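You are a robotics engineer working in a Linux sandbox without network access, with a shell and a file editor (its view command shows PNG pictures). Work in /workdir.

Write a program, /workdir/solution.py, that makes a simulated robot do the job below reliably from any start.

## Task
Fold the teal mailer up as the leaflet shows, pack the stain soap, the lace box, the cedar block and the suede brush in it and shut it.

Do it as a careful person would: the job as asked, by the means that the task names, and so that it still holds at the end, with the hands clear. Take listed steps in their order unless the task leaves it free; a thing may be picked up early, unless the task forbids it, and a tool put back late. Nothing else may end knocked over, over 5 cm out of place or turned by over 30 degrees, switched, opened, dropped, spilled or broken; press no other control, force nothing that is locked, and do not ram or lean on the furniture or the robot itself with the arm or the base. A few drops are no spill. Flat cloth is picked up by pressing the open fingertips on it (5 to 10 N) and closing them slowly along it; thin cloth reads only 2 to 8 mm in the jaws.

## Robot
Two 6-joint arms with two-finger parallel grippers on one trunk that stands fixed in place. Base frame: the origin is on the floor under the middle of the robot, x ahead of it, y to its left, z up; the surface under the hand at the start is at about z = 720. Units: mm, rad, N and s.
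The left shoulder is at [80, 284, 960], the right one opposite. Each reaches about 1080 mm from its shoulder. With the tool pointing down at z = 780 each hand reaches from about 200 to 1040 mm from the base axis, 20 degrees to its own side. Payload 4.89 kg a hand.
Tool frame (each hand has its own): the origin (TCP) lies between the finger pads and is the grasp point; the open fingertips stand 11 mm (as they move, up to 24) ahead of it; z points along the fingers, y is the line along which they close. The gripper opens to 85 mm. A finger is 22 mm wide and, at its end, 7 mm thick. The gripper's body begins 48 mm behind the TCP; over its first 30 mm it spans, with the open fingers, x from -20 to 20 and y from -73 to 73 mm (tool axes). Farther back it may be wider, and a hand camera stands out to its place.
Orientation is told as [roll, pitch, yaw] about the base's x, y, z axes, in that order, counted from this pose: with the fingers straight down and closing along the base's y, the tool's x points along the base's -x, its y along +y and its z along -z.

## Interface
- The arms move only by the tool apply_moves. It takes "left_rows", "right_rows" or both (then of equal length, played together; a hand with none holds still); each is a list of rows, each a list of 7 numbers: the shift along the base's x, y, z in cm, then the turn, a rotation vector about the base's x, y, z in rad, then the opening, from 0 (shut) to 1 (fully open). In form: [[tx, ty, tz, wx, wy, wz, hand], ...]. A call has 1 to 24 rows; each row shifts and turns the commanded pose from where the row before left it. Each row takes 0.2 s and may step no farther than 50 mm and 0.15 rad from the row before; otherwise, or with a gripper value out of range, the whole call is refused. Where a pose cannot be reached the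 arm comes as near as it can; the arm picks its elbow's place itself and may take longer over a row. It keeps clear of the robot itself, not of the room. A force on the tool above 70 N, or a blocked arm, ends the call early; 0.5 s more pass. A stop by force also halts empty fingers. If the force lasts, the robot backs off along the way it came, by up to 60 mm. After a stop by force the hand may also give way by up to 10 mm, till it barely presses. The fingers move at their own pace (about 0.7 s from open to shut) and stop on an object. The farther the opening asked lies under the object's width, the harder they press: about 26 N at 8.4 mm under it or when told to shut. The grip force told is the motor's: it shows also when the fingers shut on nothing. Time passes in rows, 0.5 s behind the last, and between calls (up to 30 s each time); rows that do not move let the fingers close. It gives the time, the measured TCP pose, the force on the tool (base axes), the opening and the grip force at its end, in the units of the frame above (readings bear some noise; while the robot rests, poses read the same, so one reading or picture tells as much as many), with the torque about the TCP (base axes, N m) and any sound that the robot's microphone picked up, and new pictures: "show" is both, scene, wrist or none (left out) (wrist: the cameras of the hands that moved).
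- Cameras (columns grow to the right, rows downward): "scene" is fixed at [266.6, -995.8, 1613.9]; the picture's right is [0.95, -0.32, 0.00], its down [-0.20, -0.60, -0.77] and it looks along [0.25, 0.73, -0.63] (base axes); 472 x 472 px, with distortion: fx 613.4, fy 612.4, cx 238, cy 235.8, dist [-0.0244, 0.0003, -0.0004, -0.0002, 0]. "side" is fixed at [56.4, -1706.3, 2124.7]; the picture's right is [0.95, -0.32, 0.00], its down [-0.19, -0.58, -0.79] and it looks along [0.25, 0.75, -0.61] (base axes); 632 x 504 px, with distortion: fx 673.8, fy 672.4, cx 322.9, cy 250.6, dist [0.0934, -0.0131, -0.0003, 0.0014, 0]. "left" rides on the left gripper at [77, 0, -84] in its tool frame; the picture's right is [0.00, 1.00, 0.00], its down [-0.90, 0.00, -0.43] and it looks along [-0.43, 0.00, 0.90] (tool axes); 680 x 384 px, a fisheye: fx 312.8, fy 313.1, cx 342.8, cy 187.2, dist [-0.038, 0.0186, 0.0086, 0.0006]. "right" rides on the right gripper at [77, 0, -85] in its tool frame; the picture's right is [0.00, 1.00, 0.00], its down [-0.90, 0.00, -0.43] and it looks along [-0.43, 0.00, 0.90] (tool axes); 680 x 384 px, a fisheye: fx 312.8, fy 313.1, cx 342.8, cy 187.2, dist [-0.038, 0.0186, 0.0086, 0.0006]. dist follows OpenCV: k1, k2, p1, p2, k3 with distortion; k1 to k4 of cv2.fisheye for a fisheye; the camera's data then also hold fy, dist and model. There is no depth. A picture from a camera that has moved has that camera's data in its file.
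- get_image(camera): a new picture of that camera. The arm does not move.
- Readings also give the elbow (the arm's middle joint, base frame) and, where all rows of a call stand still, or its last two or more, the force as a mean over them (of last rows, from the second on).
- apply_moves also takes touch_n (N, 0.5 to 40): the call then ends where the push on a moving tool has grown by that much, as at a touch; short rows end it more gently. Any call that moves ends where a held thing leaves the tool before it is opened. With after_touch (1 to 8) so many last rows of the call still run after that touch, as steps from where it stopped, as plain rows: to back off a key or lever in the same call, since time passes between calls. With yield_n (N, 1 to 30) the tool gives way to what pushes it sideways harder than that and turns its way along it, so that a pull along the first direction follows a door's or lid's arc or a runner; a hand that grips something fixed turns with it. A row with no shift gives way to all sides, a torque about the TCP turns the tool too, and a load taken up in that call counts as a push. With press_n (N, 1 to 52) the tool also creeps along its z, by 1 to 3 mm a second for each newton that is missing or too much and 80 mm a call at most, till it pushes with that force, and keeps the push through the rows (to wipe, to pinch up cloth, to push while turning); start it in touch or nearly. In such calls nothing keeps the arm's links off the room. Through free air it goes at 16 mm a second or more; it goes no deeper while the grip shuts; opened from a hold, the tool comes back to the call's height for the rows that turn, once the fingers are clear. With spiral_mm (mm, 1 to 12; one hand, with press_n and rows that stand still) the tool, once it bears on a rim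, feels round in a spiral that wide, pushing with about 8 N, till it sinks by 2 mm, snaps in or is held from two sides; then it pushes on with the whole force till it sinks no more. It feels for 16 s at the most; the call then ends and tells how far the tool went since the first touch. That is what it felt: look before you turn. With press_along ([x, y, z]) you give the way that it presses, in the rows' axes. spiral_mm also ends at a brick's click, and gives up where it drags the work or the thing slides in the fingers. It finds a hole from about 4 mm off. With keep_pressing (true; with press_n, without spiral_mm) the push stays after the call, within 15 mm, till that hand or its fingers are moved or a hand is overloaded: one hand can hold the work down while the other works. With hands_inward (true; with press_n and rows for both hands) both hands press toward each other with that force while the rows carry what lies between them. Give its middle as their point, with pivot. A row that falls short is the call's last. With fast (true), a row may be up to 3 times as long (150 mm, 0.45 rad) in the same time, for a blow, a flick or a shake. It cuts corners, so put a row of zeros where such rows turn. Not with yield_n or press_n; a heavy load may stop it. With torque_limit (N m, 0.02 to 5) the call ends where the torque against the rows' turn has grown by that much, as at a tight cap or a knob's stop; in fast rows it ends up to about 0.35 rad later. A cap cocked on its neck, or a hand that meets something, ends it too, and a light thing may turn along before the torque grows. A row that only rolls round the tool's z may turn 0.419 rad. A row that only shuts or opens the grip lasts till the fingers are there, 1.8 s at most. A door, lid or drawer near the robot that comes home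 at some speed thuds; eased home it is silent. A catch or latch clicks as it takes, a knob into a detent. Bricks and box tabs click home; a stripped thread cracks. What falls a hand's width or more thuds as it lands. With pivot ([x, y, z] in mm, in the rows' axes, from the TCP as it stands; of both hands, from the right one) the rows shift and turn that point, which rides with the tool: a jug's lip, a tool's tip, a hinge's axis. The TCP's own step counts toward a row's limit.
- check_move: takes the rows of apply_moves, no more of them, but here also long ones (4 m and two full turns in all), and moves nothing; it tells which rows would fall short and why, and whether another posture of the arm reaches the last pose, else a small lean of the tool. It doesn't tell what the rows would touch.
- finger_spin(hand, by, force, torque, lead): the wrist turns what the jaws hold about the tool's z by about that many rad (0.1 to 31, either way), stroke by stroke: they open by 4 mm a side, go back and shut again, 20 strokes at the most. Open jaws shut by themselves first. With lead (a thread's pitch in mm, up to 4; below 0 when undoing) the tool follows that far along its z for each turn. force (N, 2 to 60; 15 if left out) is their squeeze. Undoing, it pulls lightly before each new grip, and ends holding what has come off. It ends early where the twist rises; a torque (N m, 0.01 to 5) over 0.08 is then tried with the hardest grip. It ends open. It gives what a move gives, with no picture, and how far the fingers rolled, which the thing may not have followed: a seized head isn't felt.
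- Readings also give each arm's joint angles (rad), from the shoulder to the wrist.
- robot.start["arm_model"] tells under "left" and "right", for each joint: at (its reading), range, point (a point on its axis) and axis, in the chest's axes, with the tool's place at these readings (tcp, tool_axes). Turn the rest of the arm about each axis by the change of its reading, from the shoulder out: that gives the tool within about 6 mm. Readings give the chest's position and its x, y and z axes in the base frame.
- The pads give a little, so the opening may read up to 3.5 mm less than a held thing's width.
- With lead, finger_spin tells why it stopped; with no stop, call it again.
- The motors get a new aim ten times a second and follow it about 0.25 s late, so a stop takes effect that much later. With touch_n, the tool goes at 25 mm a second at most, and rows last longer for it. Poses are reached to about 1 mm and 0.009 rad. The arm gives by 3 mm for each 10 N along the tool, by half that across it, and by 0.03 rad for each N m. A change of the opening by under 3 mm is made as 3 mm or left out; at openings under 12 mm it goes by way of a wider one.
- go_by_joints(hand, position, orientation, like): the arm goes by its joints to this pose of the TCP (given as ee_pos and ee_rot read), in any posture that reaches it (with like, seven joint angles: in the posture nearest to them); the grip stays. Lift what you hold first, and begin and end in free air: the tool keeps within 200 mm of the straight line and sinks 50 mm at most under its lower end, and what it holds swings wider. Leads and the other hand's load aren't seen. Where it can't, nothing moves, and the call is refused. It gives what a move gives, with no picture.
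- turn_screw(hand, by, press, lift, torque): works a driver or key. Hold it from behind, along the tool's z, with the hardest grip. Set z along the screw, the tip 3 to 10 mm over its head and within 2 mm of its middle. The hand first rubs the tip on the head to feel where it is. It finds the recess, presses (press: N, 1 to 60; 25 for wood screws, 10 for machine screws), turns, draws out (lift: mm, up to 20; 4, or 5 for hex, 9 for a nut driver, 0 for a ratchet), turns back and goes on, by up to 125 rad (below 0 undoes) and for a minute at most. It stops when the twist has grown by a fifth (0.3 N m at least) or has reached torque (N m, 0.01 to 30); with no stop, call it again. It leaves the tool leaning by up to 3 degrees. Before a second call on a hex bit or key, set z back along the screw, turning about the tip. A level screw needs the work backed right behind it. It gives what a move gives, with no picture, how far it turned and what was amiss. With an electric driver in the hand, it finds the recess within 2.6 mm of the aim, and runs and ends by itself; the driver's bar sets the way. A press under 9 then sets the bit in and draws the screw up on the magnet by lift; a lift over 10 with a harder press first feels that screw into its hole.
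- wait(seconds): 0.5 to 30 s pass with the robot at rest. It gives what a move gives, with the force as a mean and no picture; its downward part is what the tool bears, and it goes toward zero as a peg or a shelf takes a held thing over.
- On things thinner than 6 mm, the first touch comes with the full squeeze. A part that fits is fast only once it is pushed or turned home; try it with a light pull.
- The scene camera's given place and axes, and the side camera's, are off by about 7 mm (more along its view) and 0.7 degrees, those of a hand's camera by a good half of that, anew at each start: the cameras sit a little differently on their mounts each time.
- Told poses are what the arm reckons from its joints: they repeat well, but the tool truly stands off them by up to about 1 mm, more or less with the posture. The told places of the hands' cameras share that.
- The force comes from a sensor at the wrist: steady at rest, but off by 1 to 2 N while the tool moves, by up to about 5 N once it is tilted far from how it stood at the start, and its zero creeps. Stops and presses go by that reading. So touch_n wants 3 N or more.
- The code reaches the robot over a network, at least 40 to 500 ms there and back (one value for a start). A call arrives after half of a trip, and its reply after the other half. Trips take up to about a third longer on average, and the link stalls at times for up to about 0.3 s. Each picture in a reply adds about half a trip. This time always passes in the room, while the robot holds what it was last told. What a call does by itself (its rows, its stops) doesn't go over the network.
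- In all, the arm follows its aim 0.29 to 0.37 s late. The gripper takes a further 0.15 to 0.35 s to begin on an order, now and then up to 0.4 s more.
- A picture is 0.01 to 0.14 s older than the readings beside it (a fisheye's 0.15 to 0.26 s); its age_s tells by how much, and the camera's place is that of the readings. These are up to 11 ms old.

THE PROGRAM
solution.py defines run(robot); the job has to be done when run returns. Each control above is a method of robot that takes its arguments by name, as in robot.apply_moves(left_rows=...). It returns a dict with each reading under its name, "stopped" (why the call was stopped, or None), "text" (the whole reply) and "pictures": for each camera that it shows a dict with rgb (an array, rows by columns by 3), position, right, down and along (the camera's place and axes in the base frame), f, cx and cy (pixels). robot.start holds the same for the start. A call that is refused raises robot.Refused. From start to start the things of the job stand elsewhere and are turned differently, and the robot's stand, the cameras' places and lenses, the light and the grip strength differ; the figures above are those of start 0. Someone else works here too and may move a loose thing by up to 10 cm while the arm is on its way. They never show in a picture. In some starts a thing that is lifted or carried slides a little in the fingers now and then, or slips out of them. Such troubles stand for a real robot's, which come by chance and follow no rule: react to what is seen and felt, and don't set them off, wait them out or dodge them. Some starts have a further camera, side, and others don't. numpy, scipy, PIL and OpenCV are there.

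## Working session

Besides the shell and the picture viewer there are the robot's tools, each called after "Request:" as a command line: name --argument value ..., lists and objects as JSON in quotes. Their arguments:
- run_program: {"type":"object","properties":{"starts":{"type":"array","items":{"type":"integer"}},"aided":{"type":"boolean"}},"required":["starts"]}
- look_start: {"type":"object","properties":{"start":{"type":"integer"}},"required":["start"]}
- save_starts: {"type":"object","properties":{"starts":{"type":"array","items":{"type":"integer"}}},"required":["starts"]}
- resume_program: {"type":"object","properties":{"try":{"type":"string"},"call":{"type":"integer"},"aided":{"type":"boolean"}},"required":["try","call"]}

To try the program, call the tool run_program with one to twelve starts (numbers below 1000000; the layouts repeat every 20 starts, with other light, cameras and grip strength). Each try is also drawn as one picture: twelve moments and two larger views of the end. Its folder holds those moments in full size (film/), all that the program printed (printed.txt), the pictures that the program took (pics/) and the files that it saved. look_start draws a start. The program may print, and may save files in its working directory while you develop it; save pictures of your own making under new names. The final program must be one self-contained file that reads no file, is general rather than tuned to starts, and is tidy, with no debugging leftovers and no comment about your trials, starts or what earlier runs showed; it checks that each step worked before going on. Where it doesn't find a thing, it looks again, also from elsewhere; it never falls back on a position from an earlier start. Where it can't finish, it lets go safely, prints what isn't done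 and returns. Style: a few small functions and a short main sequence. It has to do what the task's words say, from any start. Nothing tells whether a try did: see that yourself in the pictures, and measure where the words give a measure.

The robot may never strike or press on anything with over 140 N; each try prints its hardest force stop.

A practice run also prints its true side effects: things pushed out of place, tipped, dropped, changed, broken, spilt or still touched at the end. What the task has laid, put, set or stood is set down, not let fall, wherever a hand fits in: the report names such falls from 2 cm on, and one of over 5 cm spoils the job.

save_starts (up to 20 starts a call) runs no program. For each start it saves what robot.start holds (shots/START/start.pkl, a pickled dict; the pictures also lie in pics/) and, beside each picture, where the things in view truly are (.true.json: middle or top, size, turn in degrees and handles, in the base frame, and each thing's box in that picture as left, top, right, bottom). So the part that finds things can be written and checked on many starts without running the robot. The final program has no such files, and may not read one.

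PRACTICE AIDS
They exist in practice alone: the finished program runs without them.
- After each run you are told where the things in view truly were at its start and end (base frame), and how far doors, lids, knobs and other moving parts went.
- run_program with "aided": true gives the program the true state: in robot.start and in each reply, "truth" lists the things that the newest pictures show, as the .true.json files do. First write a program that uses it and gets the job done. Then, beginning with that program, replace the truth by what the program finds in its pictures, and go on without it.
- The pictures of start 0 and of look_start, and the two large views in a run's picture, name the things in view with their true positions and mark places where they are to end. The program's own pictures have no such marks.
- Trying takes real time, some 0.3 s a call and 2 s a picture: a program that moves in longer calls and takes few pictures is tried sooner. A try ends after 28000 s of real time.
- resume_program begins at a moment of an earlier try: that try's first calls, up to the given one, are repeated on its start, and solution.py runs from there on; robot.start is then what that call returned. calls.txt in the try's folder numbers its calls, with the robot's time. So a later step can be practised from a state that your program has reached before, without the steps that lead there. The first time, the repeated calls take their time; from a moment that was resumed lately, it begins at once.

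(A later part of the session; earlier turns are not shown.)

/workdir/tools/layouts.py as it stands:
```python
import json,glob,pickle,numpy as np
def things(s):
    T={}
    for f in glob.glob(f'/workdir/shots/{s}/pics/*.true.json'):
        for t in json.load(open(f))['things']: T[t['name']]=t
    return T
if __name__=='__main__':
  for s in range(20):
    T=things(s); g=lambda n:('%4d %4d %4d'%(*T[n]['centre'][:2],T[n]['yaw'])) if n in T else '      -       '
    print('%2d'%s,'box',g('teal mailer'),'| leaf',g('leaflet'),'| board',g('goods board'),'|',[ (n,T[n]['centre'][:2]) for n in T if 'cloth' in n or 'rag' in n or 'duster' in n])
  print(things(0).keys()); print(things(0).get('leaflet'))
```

```bash
cd /workdir && for s in 7 0 3 8 13; do echo == $s; grep -E 'pushed|peeled' runs/030_start$s/log.txt | sed 's/ tilt 0//; s/\[ */[/g; s/  */ /g; s/|[lr] \[[^]]*\] F\[[^]]*\] g2[0-9]//' | cut -c1-130; done
```

```text
== 7
pushed low -0.6 t=19 |l [-21 -130 0] F[0.5 -13.8 3. ] g0  
pushed low -0.7 t=41 |l [-22 -127 0] F[-0.1 -14.2 2.8] g0  2:12 6:13 12:14 20:0
pushed low -0.7 t=67 |l [-22 -127 0] F[1.1 -14.5 2.5] g0  2:12 6:13 12:13 20:-0
pushed low -0.9 t=93 |l [-22 -128 0] F[-0.3 -14.8 2.4] g0  2:15 6:12 12:14 20:14 30:-1
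peeled t=106 |l [-21 -136 36] F[0.2 0.6 0.4] g0  2:15 6:15 12:13 20:13 30:15 42:12 54:8
pushed low -0.6 t=163  |r [0 302 0] F[-1.8 15.4 1.7] g0 
pushed low -0.7 t=192  |r [-1 302 2] F[-1.6 15.4 1.7] g0 2:16 6:19 12:18 20:20 30:23 42:0
peeled t=206  |r [0 307 33] F[-0. -0.2 0. ] g0 2:18 6:18 12:15 20:14 30:14 42:12 54:6
pushed low -0.9 t=348 |l [-224 -1 0] F[-11.5 1.6 2.4] g0  
peeled t=362 |l [-231 0 36] F[-0.8 1. 0.2] g0  2:11 6:14 12:13 20:14 30:15 42:15 54:15
== 0
pushed low -0.6 t=16 |l [-21 -130 0] F[-1.7 -14.7 3.7] g0  
peeled t=30 |l [-21 -135 36] F[-0.6 -0.8 0. ] g0  2:15 6:15 12:16 20:15 30:18 42:20 54:5
pushed low -0.4 t=82  |r [-1 302 1] F[-2.6 13. 3.1] g0 
peeled t=95  |r [0 307 33] F[-0.8 -0.3 1. ] g0 2:18 6:17 12:19 20:18 30:23 42:13 54:15
pushed low -0.8 t=228 |l [-224 0 0] F[-13.4 -1.4 2.5] g0  
peeled t=241 |l [-230 0 36] F[-0.2 0.2 -0.6] g0  2:13 6:14 12:12 20:13 30:15 42:14 54:13
pushed low -0.6 t=317  |r [222 0 0] F[11.2 -2.2 2.8] g0 
peeled t=329  |r [230 0 35] F[-0.5 -0.4 0. ] g0 2:13 6:13 12:13 20:14 30:14 42:17 54:12
== 3
pushed low -1.1 t=45 |l [-21 -129 0] F[-2. -15.2 1.8] g0  
peeled t=59 |l [-21 -136 37] F[0.1 0. -0.2] g0  2:16 6:16 12:16 20:16 30:17 42:20 54:19
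pushed low -1.0 t=115 |l [1 -3 7] F[-4.8 -7.4 44. ] g19 |r [0 302 0] F[0.5 16.2 2. ] g0 
peeled t=128 |l [1 -2 7] F[-3.9 -7.6 43.3] g19 |r [0 307 33] F[-0. -0.4 0.1] g0 2:16 6:19 12:18 20:20 30:22 42:14 54:16
pushed low -1.5 t=271 |l [-225 0 -1] F[-12.5 0. 3.3] g0  
peeled t=284 |l [-230 0 36] F[0.1 -0.5 -0.7] g0  2:11 6:12 12:13 20:14 30:15 42:14 54:14
pushed low -0.9 t=355  |r [224 -1 0] F[11.1 -0.1 2.8] g0 
peeled t=369  |r [230 -1 36] F[-0.6 0.4 0.1] g0 2:12 6:12 12:13 20:13 30:15 42:14 54:14
== 8
pushed low -0.9 t=22 |l [-22 -129 0] F[-0.1 -14.9 2.9] g0  
peeled t=37 |l [-23 -136 36] F[-0.3 0.3 0.2] g0 |r [-9 39 7] F[2.7 0.6 42. ] g19 2:13 6:14 12:14 20:15 30:18 42:20 54:23
pushed low -0.6 t=93  |r [0 302 0] F[0.3 15.9 4.2] g0 
peeled t=107  |r [0 306 32] F[0.7 -0.1 0.4] g0 2:16 6:17 12:19 20:21 30:21 42:15 54:15
pushed low -1.1 t=261 |l [-224 -1 0] F[-10.7 0.3 2.7] g0  
peeled t=275 |l [-231 0 37] F[0.3 0.3 -0.1] g0  2:11 6:13 12:12 20:13 30:14 42:15 54:14
pushed low -0.8 t=334  |r [224 -1 0] F[11.1 -0.5 2. ] g0 
peeled t=349  |r [230 -1 36] F[0.2 0.9 0.5] g0 2:12 6:12 12:13 20:12 30:13 42:14 54:13
== 13
pushed low -0.8 t=19 |l [-21 -130 0] F[-1.5 -14.7 3. ] g0  
peeled t=32 |l [-21 -135 36] F[0.2 0.1 -0.1] g0  2:14 6:15 12:14 20:16 30:18 42:19 54:21
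pushed low -1.1 t=83  |r [0 303 0] F[-1. 16. 2.4] g0 
peeled t=96  |r [0 307 32] F[-0.2 -0.6 0. ] g0 2:17 6:16 12:20 20:21 30:22 42:13 54:13
pushed low -0.9 t=230 |l [-224 0 0] F[-11.2 -0.6 1.9] g0  
peeled t=243 |l [-230 0 36] F[0.2 -0.3 -0.5] g0  2:13 6:13 12:12 20:13 30:14 42:15 54:14
pushed low -1.0 t=310  |r [224 -1 0] F[11.9 -0.9 2.3] g0 
peeled t=324  |r [231 0 36] F[-0.7 -0.2 -0.3] g0 2:14 6:14 12:14 20:14 30:14 42:15 54:14
```

```bash
cd /workdir && ls && wc -l src/*.py && cat src/motion.py
```

```text
__pycache__
exp
lg
mk
out
pics
runs
shots
sim
solution.py
src
start0
tools
   49 src/dev.py
  246 src/job.py
  246 src/job_v1.py
  124 src/lid.py
  124 src/lid_v1.py
  127 src/motion.py
  120 src/motion_v1.py
  183 src/vision.py
 1219 total
import re

import cv2
import numpy as np
from scipy.optimize import least_squares
from scipy.spatial.transform import Rotation

LEFT, RIGHT = -1, 1
NAME = {LEFT: "left", RIGHT: "right"}
U, V, Z = np.eye(3)
DOWN = np.diag([-1.0, 1.0, -1.0])
OPEN = 85.0
TABLE, BOARD = 720.0, 729.0
WOOD = np.float32([0.68, 0.55, 0.40])
# name: size of its coloured patch, width, height of the fingertips over its base, place in the mailer
GOODS = {"stain soap": ((75, 44), 42, 7, (40, 31)), "cedar block": ((72, 42), 40, 7, (-40, 32)),
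         "suede brush": ((64, 25), 30, 2.5, (40, -23)), "lace box": ((73, 42), 40, 7, (-40, -26))}
SEEN = {}


class Failed(Exception):
    """A step that cannot be finished."""


def turn(axis, degrees):
    return Rotation.from_rotvec(np.radians(degrees) * np.asarray(axis, float)).as_matrix()


def polar(first, second, degrees):
    """The unit vector that lies so many degrees from the first towards the second."""
    return first * np.cos(np.radians(degrees)) + second * np.sin(np.radians(degrees))


def finger_reach(gap):
    """How far the fingertips stand ahead of the TCP at this opening."""
    return np.sqrt(57.5 ** 2 - (gap / 2 - 5.5) ** 2) - 33


class Frame:
    """A place and heading on the table: for the mailer u runs along it, v to the lid, z up."""

    def __init__(self, origin, yaw):
        self.origin, self.yaw, self.axes = np.array(origin, float), yaw, turn(Z, yaw)

    def world(self, point):
        return self.origin + np.asarray(point) @ self.axes.T

    def local(self, point):
        return (np.asarray(point) - self.origin) @ self.axes

    def pose(self, tip, gap=0.0, yaw=0.0, lean=0 * U, pad=0 * U):
        """A hand pose with the fingertips' middle, or the tip of the pad on side `pad`, at `tip`.

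        At yaw 0 the fingers close along u. The hand's body leans towards `lean` (degrees)."""
        axes = turn(np.cross(Z, lean), 1) @ turn(Z, 90 + yaw) @ DOWN
        offset = axes @ [0, np.sign(axes[:, 1] @ pad) * gap / 2, finger_reach(gap)]
        return self.world(tip - offset), self.axes @ axes, gap


class Hands:
    """Moves both hands through lists of poses (TCP, axes, opening)."""

    def __init__(self, robot):
        self.robot, self.reply, self.clicks = robot, robot.start, 0
        self.aim = {side: self.pose(side) for side in NAME}

    def read(self, side, what):
        return np.array(self.reply[f"{NAME[side]}_{what}"], float)

    def pose(self, side):
        axes = Rotation.from_euler("xyz", self.read(side, "ee_rot")).as_matrix() @ DOWN
        return self.read(side, "ee_pos"), axes, float(np.clip(self.read(side, "finger_gap"), 0, OPEN))

    def force(self, side):
        return self.read(side, "contact_force")

    def move(self, ways, step=45.0, **options):
        """Plays the hands' ways together. True if a touch ended them."""
        rows, legs = {side: [] for side in ways}, []
        for leg in range(max(map(len, ways.values()))):
            steps = {}
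            for side, way in ways.items():
                (p0, r0, g0), (p1, r1, g1) = self.aim[side], way[min(leg, len(way) - 1)]
                steps[side] = p1 - p0, Rotation.from_matrix(r1 @ r0.T).as_rotvec(), g0, g1
                self.aim[side] = p1, r1, g1
            count = 1 + int(max(max(np.linalg.norm(d) / step, np.linalg.norm(w) / 0.145)
                                for d, w, _, _ in steps.values()))
            legs += [leg] * count
            for side, (d, w, g0, g1) in steps.items():
                rows[side] += [[*(d / count / 10).tolist(), *(w / count).tolist(), float(g / OPEN)]
                               for g in np.linspace(g0, g1, count + 1)[1:]]
        for first in range(0, len(legs), 24):
            part = {NAME[side] + "_rows": rows[side][first:first + 24] for side in ways}
            self.reply = self.robot.apply_moves(**part, **options)
            self.clicks += self.reply["text"].count("click")
            note(self.reply)
            why = self.reply["stopped"]
            if not why and "out of reach" in self.reply["text"]:
                why = "out of reach"
            if why:
                self.aim = {side: (*self.pose(side)[:2], self.aim[side][2]) for side in NAME}
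                if "as was asked" in why:
                    return True
                if "left the tool" not in why:
                    raise Failed(why)
                leg = legs[first + int(re.search(r"row (\d+)", why).group(1)) - 1]
                return self.move({side: way[min(leg, len(way) - 1):] for side, way in ways.items()}, step, **options)
        return False

    def go(self, side, *poses, **options):
        return self.move({side: poses}, **options)

    def shifted(self, side, shift, gap=None):
        position, axes, opening = self.aim[side]
        return position + shift, axes, opening if gap is None else gap

    def push(self, side, zero, *loads):
        """Moves a hand on until it pushes with each load (way, newtons). False if it meets nothing."""
        for _ in range(10):
            missing = [newtons + (self.force(side) - zero) @ way for way, newtons in loads]
            if all(abs(lack) < 1.2 + 0.04 * newtons for lack, (_, newtons) in zip(missing, loads)):
                return True
            self.go(side, self.shifted(side, sum(way * np.clip(0.3 * lack, -3, 3) for lack, (way, _) in zip(missing, loads))))
        return False

    def wait(self, seconds):
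        self.reply = self.robot.wait(seconds=seconds)
```

```bash
cd /workdir && cat src/job.py
```

```text
def above(pose, height):
    return pose[0] + height * Z, pose[1], pose[2]


def chain(start, out, *links):
    """The end of a row of panels, each given as (length, fold angle), that lay flat along `out`."""
    angles = np.cumsum([angle for _, angle in links])
    return start + sum(length * polar(out, Z, angle) for (length, _), angle in zip(links, angles))


def between(*keys, count=6):
    """Evenly spread steps from each key to the next."""
    return np.vstack([keys[0]] + [np.linspace(a, b, count + 1)[1:] for a, b in zip(keys, keys[1:])])


class Job:
    def __init__(self, robot):
        self.hands = Hands(robot)
        self.box = None

    def square(self):
        """The mailer's place with the heading that it has once it is set straight."""
        return Frame(self.box.origin, -90)

    def rest(self, side):
        """Where a hand waits, beside and above the mailer."""
        return self.square().pose(side * 230 * U - 20 * V + 170 * Z, OPEN, side * 70, side * 10 * U)

    def floor_grip(self, side, u=30, v=-3):
        """A hold on the floor that leaves the other side free."""
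        return Frame(self.box.world(side * u * U + v * V), -90).pose(8 * Z, 20, side * 90, side * 27 * U)

    def pin(self, side, pose, newtons):
        """Presses the mailer on the table with the fingertips."""
        hands = self.hands
        hands.go(side, above(pose, 5))
        zero = hands.force(side)
        hands.go(side, above(pose, -0.27 * newtons), step=2.5)
        if not hands.push(side, zero, (-Z, newtons)):
            raise Failed("no hold on the mailer")

    def peel(self, side, grip, hinge, out, length, yaw, newtons=16):
        """Butts the shut fingers against a flat panel's edge and lifts the panel by friction."""
        hands = self.hands

        def finger(reach, height, angle=0):
            tip = hinge * [1, 1, 0] + height * Z + (12 if out[1] else 8) * out + reach * polar(out, Z, angle)
            return self.box.pose(tip, 0, yaw, -2 * out)

        def place(pose):
            return (pose[0] - finger(0, 0)[0]) @ self.box.axes @ np.c_[out, Z]

        for attempt in range(4):
            hands.move({side: [finger(length + 8, 70), finger(length + 8, 4)], -side: [above(grip, 6)]})
            zero, outward = hands.force(side), self.box.axes @ out
            on_table = hands.go(side, finger(length + 8, -4), step=1, touch_n=3)
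            low = place(hands.aim[side])[1] - 0.7 if on_table else (-3, 0.8)[attempt % 2]
            self.pin(-side, grip, 45)
            hands.go(side, finger(length + 8, low), finger(length - 2, low), step=2.5)
            if not hands.push(side, zero, (-outward, newtons), *[(-Z, 2.5)] * on_table):
                continue
            dbg(self, 'pushed low %.1f' % low)
            if out[1]:
                self.box = Frame(self.box.origin + (place(hands.pose(side))[0] - length) * outward, self.box.yaw)
            (radius, low), thrust = place(hands.aim[side]), newtons - 4
            for first, last in zip((0, 2, 6, 12, 20, 30, 42), (2, 6, 12, 20, 30, 42, 54)):
                radii = radius - np.linspace(0, np.clip(0.15 * (newtons - thrust) + 0.2, -1, 1.5), 5)
                hands.go(side, *[finger(r, low, a) for r, a in zip(radii[1:], np.linspace(first, last, 5)[1:])])
                radius, thrust = radii[-1], (hands.force(side) - zero) @ polar(outward, Z, last)
                ARC.append('%d:%.0f' % (last, thrust))
                if thrust < 2:
                    break
            else:
                hands.go(side, finger(length + 3, 0, 48), finger(length + 14, 0, 30), step=15)
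                dbg(self, 'peeled')
                return
        raise Failed("a panel would not come off the table")

    def crease(self, side, way, inward):
        """Pushes a wall over as far as it goes, lets the crease set and eases it back."""
        hands, zero = self.hands, self.hands.force(side)
        hands.go(side, *way)
        over = self.box.axes @ polar(inward, -Z, 47)
        for _ in range(3):
            if (zero - hands.force(side)) @ over < 6.5:
                hands.go(side, hands.shifted(side, 2 * over))
        dbg(self, 'over')
        if (zero - hands.force(side)) @ over < 2:
            raise Failed("a wall slipped off the finger")
        hands.wait(10)
        dbg(self, 'held')

    def front_wall(self, side):
        hands, hinge = self.hands, np.array([side * 21, -61.5, 1.5])
        grip = self.floor_grip(-side, -10, 38)
        hands.move({-side: [above(grip, 120), above(grip, 6)], side: [self.box.pose(hinge - 80 * V + 120 * Z)]})
        self.peel(side, grip, hinge, -V, 57.5, 0)

        def finger(point, angle):
            return self.box.pose(point - 11 * V, 0, 0, -min(15, angle / 6) * V)

        hands.go(side, finger(hinge - 65 * V + 4 * Z, 0))
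        self.crease(side, [finger(chain(hinge, -V, (54, a)) - 18 * Z, a) for a in range(25, 86, 10)]
                    + [finger(chain(hinge, -V, (44, a), (3, -90)), a) for a in range(95, 136, 10)], V)
        hands.go(side, *[finger(chain(hinge, -V, (47, a), (3, -90)), a) for a in (120, 100, 80, 60)],
                 finger(hinge - 30 * V + 90 * Z, 0))
        dbg(self, 'front done')

    def carry(self, side, *frames):
        """Takes the mailer by its front wall and slides it through the frames."""
        yaw = 90 if (self.box.yaw + 270) % 360 < 160 else -90

        def pinch(frame, gap):
            return frame.pose(-62 * V + 28 * Z, gap, yaw)

        self.hands.go(side, above(pinch(self.box, 50), 70), pinch(self.box, 50), pinch(self.box, 0), pinch(self.box, 0))
        dbg(self, 'pinched')
        self.hands.go(side, *[pinch(frame, 0) for frame in frames], step=20)
        self.box = frames[-1]
        self.hands.go(side, pinch(self.box, 40), pinch(self.box, 40), above(pinch(self.box, 40), 70))
        dbg(self, 'carried')

    def back_wall(self):
        hands, box = self.hands, self.box
        grip, hinge = self.floor_grip(LEFT, 0), np.array([0, 61.5, 1.5])
        hands.move({LEFT: [above(grip, 90), above(grip, 6)], RIGHT: [box.pose(100 * U + 290 * V + 120 * Z)]})
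        self.peel(RIGHT, grip, hinge + 177.8 * V, V, 50.7, 0)
        box = self.box

        def finger(point, lean=10):
            return box.pose(point + 11 * V, 0, 0, lean * V + 10 * U)

        grip = box.pose(-178 * U + 7 * Z, OPEN, -90, -22 * U)
        hands.move({LEFT: [hands.shifted(LEFT, 90 * Z), above(grip, 80), above(grip, 6)],
                    RIGHT: [finger(hinge + 231 * V + 4 * Z)]})
        self.pin(LEFT, grip, 35)
        dbg(self, 'behind')
        way = []
        for wall, lid, tuck in between((0, 0, 28), (4, 4, 36), (30, 8, 32), (70, 10, 30), (112, 10, 30), count=4):
            edge = chain(hinge, V, (58.2, wall), (119.6, lid), (50.7, tuck))
            way.append(finger(edge - 20 * polar(V, Z, max(90, wall + lid + tuck)), min(25, 10 + wall / 4)))
        for k in range(4):
            hands.go(RIGHT, *way[4 * k + (k > 0):4 * k + 5])
            dbg(self, 'raised')
        hands.wait(2)

        def flat(point, lean):
            return box.pose(point + 7 * V, 0, 90, lean * V + 10 * U)

        hands.go(RIGHT, finger(hinge - 90 * V + 265 * Z, 20), flat(hinge + 215 * V + 255 * Z, 8),
                 flat(hinge + 215 * V + 100 * Z, 8), flat(hinge + 100 * V + 20 * U + 45 * Z, 50))
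        dbg(self, 'let go')
        way = [flat(chain(hinge + 20 * U, V, (46, a), (4, -90)) - 5 * V + 3 * Z, 50) for a in range(34, 139, 8)]
        self.crease(RIGHT, way, -V)
        hands.go(RIGHT, *way[:2:-2], flat(hinge + 80 * V + 60 * U + 70 * Z, 45), box.pose(200 * U + 100 * V + 120 * Z, 0, 90, 20 * U))
        dbg(self, 'back done')

    def ears(self, side):
        hands, box = self.hands, self.box
        out, grip = side * U, self.floor_grip(-side)
        hands.move({side: [hands.shifted(side, 80 * Z), box.pose(190 * out - 40 * V + 90 * Z, 0, side * 90, 40 * out)],
                    -side: [hands.shifted(-side, 90 * Z + box.axes @ -V * 15), above(grip, 90), above(grip, 6)]})
        self.pin(-side, grip, 20)
        for end in (-1, 1):
            hinge, inward = 95 * out + end * 65 * V, -end * V

            def finger(angle, radius=40):
                face = polar(out, inward, angle - 90)
                clear = 8 * abs(face @ U) + 7 * abs(face @ V) + 1
                height = 11 + 9 * np.sin(np.radians(angle))
                return box.pose(hinge + radius * polar(out, inward, angle) + clear * face + height * Z, 0, side * 90,
                                40 * out + 28 * max(0, face @ inward) * inward)

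            way = [finger(a) for a in range(-15, 166, 15)]
            hands.go(side, finger(20, 85), finger(-10, 85), *way)
            dbg(self, 'ear')
            hands.wait(2)
            hands.go(side, *way[-2:5:-2], finger(55, 60))
            dbg(self, 'ear done')
        self.nudge(side)

    def nudge(self, side):
        """Sets the front and back wall upright again after the ears have pressed them outwards."""
        def finger(u, v, z):
            return self.box.pose([side * u, v, z], 0, side * 90, side * 55 * U)

        self.hands.go(side, finger(165, 40, 60), finger(165, 130, 125), finger(118, 130, 125), finger(118, 66, 130),
                      finger(118, 66, 130), finger(118, 100, 130), finger(165, 100, 125))
        dbg(self, 'nudged')
        self.hands.go(side, finger(165, -105, 60), finger(80, -100, 42), finger(80, -70, 42),
                      finger(80, -70, 42), finger(80, -95, 42), finger(150, -95, 70))
        dbg(self, 'nudged')

    def side_wall(self, side):
        """Raises a side wall and rolls its inner half over the ears with one finger of the open hand."""
        hands, box = self.hands, self.box
        out, grip = side * U, self.floor_grip(-side)
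        base = 98.3 * out + 1.5 * Z
        hands.move({side: [hands.shifted(side, 90 * Z), box.pose(220 * out - 20 * V + 110 * Z, 0, side * 45, 7 * out)],
                    -side: [hands.shifted(-side, 30 * Z), above(grip, 90), above(grip, 6)]})
        self.peel(side, grip, base + 61.7 * out, out, 58, 0, 12)

        def finger(point, gap, outward=8, forward=18):
            return box.pose(point, gap, 0, outward * out - forward * V, -out)

        way = [finger(base + 135 * out + 5 * Z, 0, 22, 0)]
        for wall, top, gap, outward in between((0, 24, 0, 22), (3, 48, 0, 22), (45, 52, 20, 15), (90, 55, 55, 8), count=5):
            edge = chain(base, out, (58.4, wall), (6.7, top / 5), (54.6, top * 4 / 5))
            tip = edge - 19 * polar(out, Z, max(90 - outward, wall + top)) + (3 + wall / 18) * out
            way.append(finger(tip + max(0, 6 - tip[2]) * Z, gap, outward, wall / 5))
        hands.go(side, *way)
        dbg(self, 'raised')
        way = [finger(64 * out + 99 * Z, 58), finger(54 * out + 82 * Z, 62, 5)]
        for angle, outer in zip(range(0, 76, 15), (114, 110, 104, 103, 103, 103)):
            point = 93 * out + 66 * Z + (42 - angle / 12) * polar(-out, -Z, angle)
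            way.append(finger(point, outer - point @ out, 0))
        hands.go(side, *way, step=4)
        dbg(self, 'roll')
        self.seat(side)

    def seat(self, side):
        """Bears on the rolled wall with the palm and squeezes it till both tabs click into the floor."""
        hands, clicks = self.hands, self.hands.clicks

        def straddle(v, z, lean, gap=14):
            return self.box.pose([side * 94.5, v, z], gap, 0, -lean * V)

        hands.go(side, straddle(5, 30, 18), straddle(5, 30, 18), straddle(20, 33, 30), straddle(35, 34, 45), step=8)
        zero = hands.force(side)
        for first in (24, 34, 44):
            hands.go(side, straddle(35, 26, 45), straddle(35, 20 - first / 3, 45), step=3)
            hands.push(side, zero, (-Z, first))
            dbg(self, 'palm')
            hands.go(side, hands.shifted(side, 0, 0), hands.shifted(side, 0, 0))
            for _ in range(12):
                if hands.clicks < clicks + 2 and (hands.force(side) - zero)[2] < 56:
                    hands.go(side, hands.shifted(side, -2 * Z))
            dbg(self, 'seat')
            hands.go(side, hands.shifted(side, 0, 14), hands.shifted(side, 0, 14), straddle(35, 30, 45))
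            if hands.clicks >= clicks + 2:
                hands.go(side, straddle(35, 30, 45, 26), straddle(0, 80, 45, 26), straddle(-40, 120, 20, 26))
                dbg(self, 'side done')
                return
        raise Failed("a side wall's tabs did not click in")
```

```bash
cd /workdir && cat src/lid.py src/dev.py; cat mk lg; cat exp/g4.py
```

```text
LID_HINGE = np.array([0, 62.5, 59.7])


def lid_axes(angle):
    """Along the lid and towards its inside, with the lid tipped so far forward from upright."""
    return polar(Z, -V, angle), polar(Z, -V, angle + 90)


class Job(Job):
    def wall_grip(self, side):
        """A hold on a side wall's top, outside the lid's path."""
        return self.box.pose([side * 103, -28, 60], 36, side * 90, side * 20 * U)

    def wing(self, side, lid=3):
        hands, box = self.hands, self.box
        out, grip = side * U, self.wall_grip(-side)
        along, inside = lid_axes(lid)
        hinge = LID_HINGE + 87 * out + 30 * along

        def finger(angle, radius=31):
            face = polar(out, inside, angle - 90)
            clear = 7 * abs(face @ U) + 7 * abs(face @ V) + 1
            return box.pose(hinge + radius * polar(out, inside, angle) + clear * face, 0, side * 90,
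                            55 * out + 12 * max(0, face @ inside) * inside)

        hands.move({side: [above(finger(40, 100), 40)], -side: [above(grip, 60), above(grip, 6)]})
        self.pin(-side, grip, 35)
        dbg(self, 'pinned')
        way = [finger(a) for a in range(-30, 181, 15)]
        hands.go(side, finger(-20, 80), *way[:6])
        dbg(self, 'wing 45')
        hands.go(side, *way[6:11])
        dbg(self, 'wing 120')
        hands.go(side, *way[11:])
        dbg(self, 'wing')
        hands.wait(3)
        hands.go(side, *way[-2:6:-2], finger(60, 60), finger(50, 100))
        dbg(self, 'wing done')

    def tuck(self, side, lid=3, tuck=23):
        """Pinches the tuck flap and turns it over while leaning the lid back."""
        hands, box = self.hands, self.box

        def pinch(lid, tuck, gap=0, radius=16):
            tip = LID_HINGE + 119.6 * lid_axes(lid)[0] + radius * lid_axes(lid + tuck)[0]
            position, axes, _ = box.pose(tip, gap, side * 90, -(lid + tuck) * V)
            swing = turn(axes[:, 1], np.sign(axes[:, 1] @ box.axes @ np.cross(lid_axes(lid + tuck)[0], side * U)) * 25)
            return box.world(tip) + swing @ (position - box.world(tip)), swing @ axes, gap

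        hands.go(side, above(hands.aim[side], 150), pinch(lid - 3, tuck, OPEN, 90), pinch(lid - 3, tuck, OPEN), pinch(lid - 3, tuck), pinch(lid, tuck), pinch(lid, tuck))
        dbg(self, 'tuck pinched')
        hands.go(side, *[pinch(*key) for key in between((lid, tuck), (-20, 75))], step=15)
        dbg(self, 'tuck 75')
        hands.go(side, *[pinch(*key) for key in between((-20, 75), (-42, 115))], step=15)
        dbg(self, 'tuck 130')
        hands.wait(5)
        hands.go(side, *[pinch(*key) for key in between((-42, 115), (-22, 68))], pinch(-22, 68, 30), pinch(-22, 68, 30), pinch(-22, 68, 30, 80), step=15)
        dbg(self, 'tuck done')

    def pack(self, good, size, u, v):
        hands, box = self.hands, self.box
        _, width, height = size
        shut, loose = width - 6, width + 6

        def grasp(gap):
            position, axes, _ = good.pose(8 * Z, width, -90)
            return position, axes, gap

        hands.go(LEFT, above(grasp(width + 22), 110), above(grasp(width + 22), 2), grasp(shut), grasp(shut), grasp(shut), grasp(shut))
        dbg(self, 'gripped')
        lean = -20 if v > 0 else 12

        def place(z, gap):
            up = polar(Z, V, lean)
            position, axes, _ = box.pose([u, v - z * (v > 0) / 3, 3 + z + width / 2 * abs(up[1])] + 8 * up, width, -90, lean * V)
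            return position, axes, gap

        def way(gap):
            return box.pose([-190, -45, 110], gap, -90), box.pose([u, -40, 95], gap, -90), place(45, gap)

        hands.go(LEFT, above(grasp(shut), 100), *way(shut), place(4, shut))
        touched = hands.go(LEFT, place(-2, shut), step=1, touch_n=3)
        dbg(self, 'down %d' % touched)
        hands.go(LEFT, *[hands.shifted(LEFT, Z, loose)] * 4, *way(loose)[::-1])
        dbg(self, 'packed')

    def shut(self, side, lid=-20):
        """Guides the lid down with one finger on its top and one on the tuck flap, then presses it home."""
        hands, box = self.hands, self.box

        def corner(lid, tuck, back=35, front=25, lift=0):
            along, inside = lid_axes(lid)
            down, within = lid_axes(lid + tuck)
            edge = LID_HINGE + 119.6 * along + side * 15 * U + lift * Z
            rear, fore = edge - back * along - 1.5 * inside, edge + front * down - 1.5 * within
            across = rear - fore
            return box.pose((rear + fore) / 2, np.linalg.norm(across), side * 90, -np.degrees(np.arctan2(across[2], across[1])) * V)

        def behind(lid, lean):
            edge = LID_HINGE + 119.6 * lid_axes(lid)[0] + side * 15 * U
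            return box.pose(edge + 2 * V - 24 * lid_axes(max(lid, -lean))[0], OPEN, side * 90, lean * V, V)

        hands.go(side, above(behind(lid, 5), 130), above(behind(lid - 10, 5), 70), behind(lid - 10, 5),
                 *[behind(a, b) for a, b in between((lid, 5), (10, 12), (38, 22), count=4)], corner(48, 40, 35, 40), step=20)
        dbg(self, 'lid 48')
        hands.go(side, corner(49, 60, 35, 39), corner(50, 80, 35, 38), corner(52, 100, 35, 34), corner(55, 118, 35, 28), step=5)
        dbg(self, 'corner')
        hands.go(side, *[corner(a, 118, 35, 28) for a in (60, 65, 70)], step=5)
        dbg(self, 'entered')
        hands.go(side, corner(75, 110, 35, 22), step=5)
        dbg(self, 'in')

        def top(z):
            return box.pose([side * 15, -35, z], 50, side * 90, 0 * V, V)

        hands.go(side, top(88), top(88), top(66), step=5)
        zero = hands.force(side)
        dbg(self, 'down')
        hands.push(side, zero, (-Z, 15))
        dbg(self, 'home')
        hands.go(side, top(160))
        dbg(self, 'shut')


import builtins
np.set_printoptions(precision=1, suppress=True, linewidth=200)
TRUTH = {}; ARC = []
def log(*a):
    if LOCAL: builtins.print(*a)
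    else:
        with open('log.txt', 'a') as f: builtins.print(*a, file=f)
def short(k):
    k = k.replace('teal mailer ', '')
    return ''.join(w[0] for w in k.split()).upper() if k != 'lid' else 'LID'
def dbg(job, tag, cams=(), az=None):
    h = job.hands; T = {t['name']: t for t in h.reply.get('truth') or []} if LOCAL else {}
    if not LOCAL:
        for c in cams or DBG.get(tag, ()):
            T.update({t['name']: t for t in h.robot.get_image(camera=c).get('truth') or []})
    TRUTH.update(T); b = job.box; s = '%-10s t=%.0f' % (tag, h.reply['time'])
    for side in NAME:
        p, R, g = h.pose(side); s += ' |%s %s F%s g%.0f' % (NAME[side][0], b.local(p + R[:, 2] * finger_reach(g)).round().astype(int), h.force(side) @ b.axes, g)
    if 'teal mailer' in T:
        m = T['teal mailer']; s += ' |box %s %.1f tilt %.0f' % (b.local(m['centre'])[:2], m['yaw'] - b.yaw, m['tilt'])
    s += ' ' + ' '.join('%s=%.0f' % (short(k), t['now']) for k, t in sorted(T.items()) if 'now' in t and abs(t['now']) > 1 and (not ONLY or short(k) in ONLY))
    if tag in ('packed', 'shut', 'end'): s += ' ' + ' '.join('%s%s%.0f' % (k[:5], b.local(t['centre']).round().astype(int), (t['yaw'] - b.yaw + 90) % 180 - 90) for k, t in TRUTH.items() if k.split()[-1] in ('soap', 'lace', 'cedar', 'brush', 'box', 'block') and abs(b.local(t['centre'])[0]) < 120)
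    if 'click' in h.reply['text']: s += ' CLICK'
    log(s, *ARC); ARC.clear()
    if LOCAL:
        h.robot.tag = tag
        for v in VIEWS.get(tag, ()): h.robot.snap(tag, *v)
def see(job):
    r = job.hands.robot
    T = {t['name']: t for t in r.start.get('truth') or []} if job.box is None else {}
    if not T or 'teal mailer' not in T:
        for c in ('scene', 'right', 'left', 'side'):
            T.update({t['name']: t for t in r.get_image(camera=c).get('truth') or []})
            if 'teal mailer' in T: break
    TRUTH.update(T)
    if 'teal mailer' in T:
        m = T['teal mailer']; job.box = Frame([*m['centre'][:2], 720], m['yaw'])
LOCAL = False; VIEWS = {}; DBG = {}; ONLY = ()
def note(r):
    if r['stopped'] and 'as was asked' not in r['stopped']: log('   STOP', r['stopped'])
    for l in r['text'].split('\n'):
        if l and 'joints allow' not in l and not re.match(r'(time|left_|right_|chest|stopped|truth|pictures?)', l): log('   NOTE t=%.0f' % r['time'], l[:200])
PLAN={518:(917,173,-88),377:(809,305,34),335:(758,250,36),408:(793,412,-5),464:(900,395,73),457:(877,260,104),348:(757,263,-108),416:(800,355,74),397:(806,299,-80),578:(958,305,-88),484:(852,321,-71),406:(804,203,119),341:(789,362,-63),641:(1050,269,16)}
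def plan(j):
    lx,by,bw=PLAN[round(j.box.origin[0])]; foot=lx-96
    ymin=by-150*abs(np.cos(np.radians(bw)))-70*abs(np.sin(np.radians(bw)))
    return min(foot-345,540),min(ymin-290,-80),min(max(foot-230,470),540)
#!/bin/bash
cat src/motion.py src/job.py src/lid.py src/dev.py exp/$1.py > solution.py; python3 -m py_compile solution.py
#!/bin/bash
N=${1:-$(ls /workdir/runs | tail -1 | cut -c1-3)}
for D in /workdir/runs/${N}_*; do echo $D; cat $(find $D -name log.txt) | grep -v 'held thing' | sed 's/ tilt 0//; s/\[ */[/g; s/  */ /g' | cut -c1-${W:-220}; tail -1 $D/printed.txt; done
ONLY=('RIW','ROW','RWT','RFE','RBE','FW','BW')
def run(robot):
    j=Job(robot); see(j); hands=j.hands; j.box=box=Frame(j.box.world([1,-3,0]),j.box.yaw); side=1; out=U; base=98.3*out+1.5*Z
    def finger(point, gap, outward=8, forward=18):
        return box.pose(point, gap, 0, outward * out - forward * V, -out)
    way = [finger(base + 135 * out + 5 * Z, 0, 22, 0)]
    for wall, top, gap, outward in between((0, 24, 0, 22), (3, 48, 0, 22), (45, 52, 20, 15), (90, 55, 55, 8), count=5):
        edge = chain(base, out, (58.4, wall), (6.7, top / 5), (54.6, top * 4 / 5))
        tip = edge - 19 * polar(out, Z, max(90 - outward, wall + top)) + (3 + wall / 18) * out
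        way.append(finger(tip + max(0, 6 - tip[2]) * Z, gap, outward, wall / 5))
    hands.go(side,*way); dbg(j,'raised',('scene',))
    way = [finger(64 * out + 99 * Z, 58), finger(54 * out + 82 * Z, 62, 5)]
    for angle, outer in zip(range(0, 76, 15), (114, 110, 104, 103, 103, 103)):
        point = 93 * out + 66 * Z + (42 - angle / 12) * polar(-out, -Z, angle)
        way.append(finger(point, outer - point @ out, 0))
    try: hands.go(side,*way,step=4)
    except Failed: log(hands.reply['text'][:1500])
    dbg(j,'after',('right','left','scene'))
```

```bash
cd /workdir && cat src/vision.py; cat tools/v1.py
```

```text
def blank():
    """The flat mailer's panels: name -> (parent, point on its crease, way out from the crease, outline)."""
    def strip(u0, u1, v0, v1):
        return [(u0, v0), (u1, v0), (u1, v1), (u0, v1)]

    panels = {"floor": (None, 0 * U, V, strip(-98.2, 98.2, -61.5, 61.5)),
              "front": ("floor", -61.5 * V, -V, strip(-95, 95, -119, -61.5)),
              "back": ("floor", 61.5 * V, V, strip(-95, 95, 61.5, 119.7)),
              "lid": ("back", 119.7 * V, V, strip(-87, 87, 119.7, 239.3)),
              "tuck": ("lid", 239.3 * V, V, [(-82, 239.3), (82, 239.3), (82, 272), (77, 284), (65, 290),
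                                             (-65, 290), (-77, 284), (-82, 272)])}
    ear = np.array([(95, 65.1), (148, 65.1), (151, 67), (151, 102), (127, 115), (95, 118)])
    wing = [(87, 122), (97, 125), (107, 132), (116, 142), (124, 153), (130, 164), (134, 172), (134, 214), (87, 231)]
    for side in NAME:
        for name, parent, outline in (
                ("front ear", "front", ear * [1, -1]), ("back ear", "back", ear), ("wing", "lid", wing),
                ("outer", "floor", strip(98.3, 156.7, -61.5, 61.5)), ("top", (side, "outer"), strip(156.7, 163.4, -58, 58)),
                ("inner", (side, "top"), [(163.4, -58), (218, -55), (218, 55), (163.4, 58)])):
            panels[side, name] = parent, side * outline[0][0] * U, side * U, np.multiply(outline, [side, 1])
    for name, (*crease, corners) in panels.items():
        corners = np.c_[corners, np.zeros(len(corners))]
        panels[name] = *crease, np.vstack([np.linspace(a, b, 1 + int(np.linalg.norm(b - a) / 6), endpoint=False)
                                           for a, b in zip(corners, np.roll(corners, -1, 0))])
    return panels


PANELS = blank()


def outlines(box, folds):
    """Each panel's outline and normal in the room, with the creases folded by these angles."""
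    places = {None: (box.axes, box.world(1.5 * Z))}
    for name, (parent, point, out, outline) in PANELS.items():
        axes, origin = places[parent]
        folded = axes @ turn(np.cross(out, Z), folds.get(name, 0))
        places[name] = folded, origin + (axes - folded) @ point
    return [(places[name][1] + panel[3] @ places[name][0].T, places[name][0][:, 2]) for name, panel in PANELS.items()]


def sample(image, pixels):
    flat = pixels.reshape(-1, pixels.shape[-2], 2).astype(np.float32)
    return cv2.remap(image, flat, None, cv2.INTER_LINEAR).reshape(pixels.shape[:-1])


class View:
    """A picture from a hand's camera, whose mounting `error` is a shift (mm) and a turn (degrees)."""

    def __init__(self, picture, error):
        self.camera, self.error = picture, error
        rgb = cv2.GaussianBlur(picture["rgb"].astype(np.float32) / 255, (0, 0), 0.7)
        hue, saturation, value = cv2.split(cv2.cvtColor(rgb, cv2.COLOR_RGB2HSV))
        wood = (hue > 20) & (hue < 50) & (saturation > 0.2) & (value > 0.2)
        if wood.mean() > 0.05:
            rgb *= WOOD / np.median(rgb[wood], axis=0)
        self.hue, self.saturation, self.value = cv2.split(cv2.cvtColor(rgb, cv2.COLOR_RGB2HSV))
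        self.tint = rgb @ np.float32([-1, 0.5, 0.5])
        self.teal = (self.hue > 160) & (self.hue < 198) & (self.saturation > 0.25) & (self.tint > 0.04)
        self.warm = (self.hue < 70) & (self.saturation > 0.12) & (self.value > 0.2)
        self.evidence = self.teal.astype(np.float32) - self.warm

    def project(self, points):
        camera = self.camera
        axes = np.array([camera["right"], camera["down"], camera["along"]])
        seen = ((points - camera["position"]) @ axes.T - self.error[:3]) @ turn(self.error[3:], 1)
        radius = np.hypot(seen[..., 0], seen[..., 1]) + 1e-9
        angle = np.minimum(np.arctan2(radius, seen[..., 2]), 1.5)
        bent = angle * np.polyval([*camera["dist"][::-1], 1], angle ** 2)
        return seen[..., :2] * (bent / radius)[..., None] * [camera["f"], camera["fy"]] + [camera["cx"], camera["cy"]]

    def faces(self, panels):
        """Where the outlines of the panels' nearer faces lie in the picture."""
        return [self.project(outline + 1.5 * normal * np.sign((self.camera["position"] - outline[0]) @ normal))
                for outline, normal in panels]

    def silhouette(self, faces):
        mask = np.zeros(self.teal.shape, np.uint8)
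        for face in faces:
            cv2.fillPoly(mask, [np.round(8 * face).astype(np.int32)], 1, shift=3)
        return mask

    def edges(self, panels, reach):
        """The silhouette's points that have a step from card to table within reach: indices, steps, normals."""
        faces = self.faces(panels)
        points, mask = np.vstack(faces), self.silhouette(faces)
        normals = np.vstack([np.roll(face, 1, 0) - np.roll(face, -1, 0) for face in faces])[:, ::-1] * [1, -1]
        normals /= np.linalg.norm(normals, axis=1, keepdims=True) + 1e-9
        normals *= sample(mask, points - 2 * normals)[:, None] - 1.0 * sample(mask, points + 2 * normals)[:, None]
        steps = np.arange(-reach - 3, reach + 3.1, 0.5)
        lines = points[:, None] + steps[:, None] * normals[:, None]
        tint, evidence = sample(self.tint, lines), sample(self.evidence, lines)
        fall = np.maximum(tint[:, 5:-7] - tint[:, 7:-5], 0) * (evidence[:, :-12] > 0.5) * (evidence[:, 12:] < -0.5)
        nearest = steps[6:-6][np.argmax(fall / (1 + (steps[6:-6] / reach) ** 2), axis=1)]
        fall *= abs(steps[6:-6] - nearest[:, None]) <= 2
        found = np.flatnonzero(fall.sum(1) > 0.05)
        offsets = fall[found] @ steps[6:-6] / fall[found].sum(1)
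        return found, points[found] + offsets[:, None] * normals[found], normals[found]

    def plan(self, mask, centre, half, pitch):
        """The mask as seen from above on the level of `centre`, and the place of its first cell."""
        span = np.arange(-half, half, pitch)
        points = centre + span[None, :, None] * U + span[:, None, None] * V
        return (sample(np.float32(mask), self.project(points)) > 0.5).astype(np.uint8), points[0, 0]


def search(views, box, folds, reach, swing):
    """The place, within reach (mm) and swing (degrees) of the given one, that covers the most card."""
    panels = outlines(Frame(0 * U, 0), folds)
    points = np.vstack([0.85 * outline + 0.15 * outline.mean(0) for outline, _ in panels])[::6]
    while reach > 5:
        span, best = np.linspace(-reach, reach, 19), []
        origins = box.origin + (span[:, None, None] * U + span[:, None] * V).reshape(-1, 1, 3)
        for yaw in box.yaw + np.linspace(-swing, swing, 11 + 2 * int(swing / 12)):
            spots = origins + points @ turn(Z, yaw).T
            scores = sum(sample(view.evidence, view.project(spots)).sum(1) for view in views)
            best.append((scores.max(), yaw, *origins[scores.argmax(), 0]))
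        _, yaw, *origin = max(best)
        box, reach, swing = Frame(origin, yaw), reach / 4, min(swing / 3, 15)
    return box


def agreement(views, box, folds):
    """How well the folded model covers the card, and only the card, in the pictures."""
    panels = outlines(box, folds)
    return sum((view.evidence * view.silhouette(view.faces(panels))).sum() for view in views)


def refine(views, box, folds, free, errors=()):
    """Fits the place, the free creases and any cameras' errors to the card's edges. Also counts those that fit."""
    def model(x):
        for error, values in zip(errors, x[3 + len(free):].reshape(-1, 6)):
            error[:] = values
        return Frame(box.origin + [*x[:2], 0], box.yaw + x[2]), {**folds, **{k: folds[k] + a for k, a in zip(free, x[3:])}}

    def misfit(x):
        panels = outlines(*model(x))
        return np.concatenate([((np.vstack(view.faces(panels))[found] - steps) * normals).sum(1)
                               for view, (found, steps, normals) in zip(views, matches)] + [x / spread])

    spread = np.array([30, 30, 10] + [8] * len(free) + [3, 3, 3, 0.3, 0.3, 0.3] * len(errors))
    x = np.zeros(len(spread))
    for reach in (14, 7, 3):
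        matches = [view.edges(outlines(*model(x)), reach) for view in views]
        x = least_squares(misfit, x, loss="cauchy", f_scale=reach / 5, x_scale=spread, max_nfev=8).x
    return *model(x), (abs(misfit(x)[:-len(x)]) < 1.2).sum()


def colour_of(view, good):
    hue, saturation = (view.hue + 60) % 360 - 60, view.saturation
    return {"stain soap": (hue > 44) & (hue < 70) & (saturation > 0.3),
            "lace box": (hue < 10) & (saturation > 0.1) & (view.value > 0.2),
            "cedar block": (hue > 9) & (hue < 25) & (saturation > 0.25),
            "suede brush": view.value < 0.3}[good]


def find_good(views, good, centre, half):
    """The frame of the patch with the good's colour that is nearest to its size, or None."""
    size, pitch, found = GOODS[good][0], 1 + half // 250, []
    for view in views:
        mask, corner = view.plan(colour_of(view, good), centre, half, pitch)
        kernel = np.ones((1 + 2 * (2 // pitch),) * 2)
        mask = cv2.morphologyEx(cv2.morphologyEx(mask, cv2.MORPH_CLOSE, kernel), cv2.MORPH_OPEN, kernel)
        for patch in cv2.findContours(mask, cv2.RETR_LIST, cv2.CHAIN_APPROX_SIMPLE)[0]:
            middle, sides, yaw = cv2.minAreaRect(patch)
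            misfit = abs(pitch * np.sort(sides)[::-1] - size).sum() + 30 * (1 - cv2.contourArea(patch) / (1 + np.prod(sides)))
            found.append((misfit, *(corner[:2] + pitch * np.array(middle)), (yaw + 90 * (sides[1] > sides[0])) % 180 - 180))
    if found and min(found)[0] < 30:
        _, x, y, yaw = min(found)
        SEEN[good] = min(found)[0]
        return Frame([x, y, centre[2]], yaw)
    return None


def leaflet_foot(views, box):
    """How far ahead the leaflet begins, judged by its teal drawings."""
    foot = np.inf
    for view in views:
        card = cv2.dilate(view.silhouette(view.faces(outlines(box, {}))), np.ones((15, 15)))
        mask, corner = view.plan(view.teal & (card == 0), box.origin + 450 * U, 330, 4)
        columns = np.flatnonzero(cv2.erode(mask, np.ones((3, 3))).any(0))
        foot = min([foot, *(corner[0] + 4 * columns[:1] - 25)])
    return foot
import sys,pickle,time; sys.path.insert(0,'/workdir/tools')
from layouts import things
exec(open('/workdir/src/motion.py').read()+open('/workdir/src/vision.py').read())
np.set_printoptions(precision=1,suppress=True,linewidth=200)
for s in range(20):
    st=pickle.load(open(f'/workdir/shots/{s}/start.pkl','rb')); T=things(s)
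    views=[View(st['pictures'][c],np.zeros(6)) for c in('left','right')]
    t=time.time(); b=search(views,Frame([500,-70,720],-90),{},280,180); t1=time.time()
    b2,_,n=refine(views,b,{},[]); t2=time.time(); m=T['teal mailer']
    e=lambda b:np.r_[b.origin[:2]-m['centre'][:2],(b.yaw-m['yaw']+180)%360-180]
    L=T['leaflet']; o=''
    for g in GOODS:
        f=find_good(views,g,np.array([600,300,738.]),400)
        o+=' %s%s'%(g[:2],None if f is None else '%s%.0f'%(np.r_[f.origin[:2]-T[g]['centre'][:2],(f.yaw-T[g]['yaw']+90)%180-90].round().astype(int),SEEN[g]))
    print(s,e(b),e(b2),n,'%.1f %.1f'%(t1-t,t2-t1),'foot %.0f (%d)'%(leaflet_foot(views,b2)-(L['centre'][0]-96),L['yaw']),o)
```

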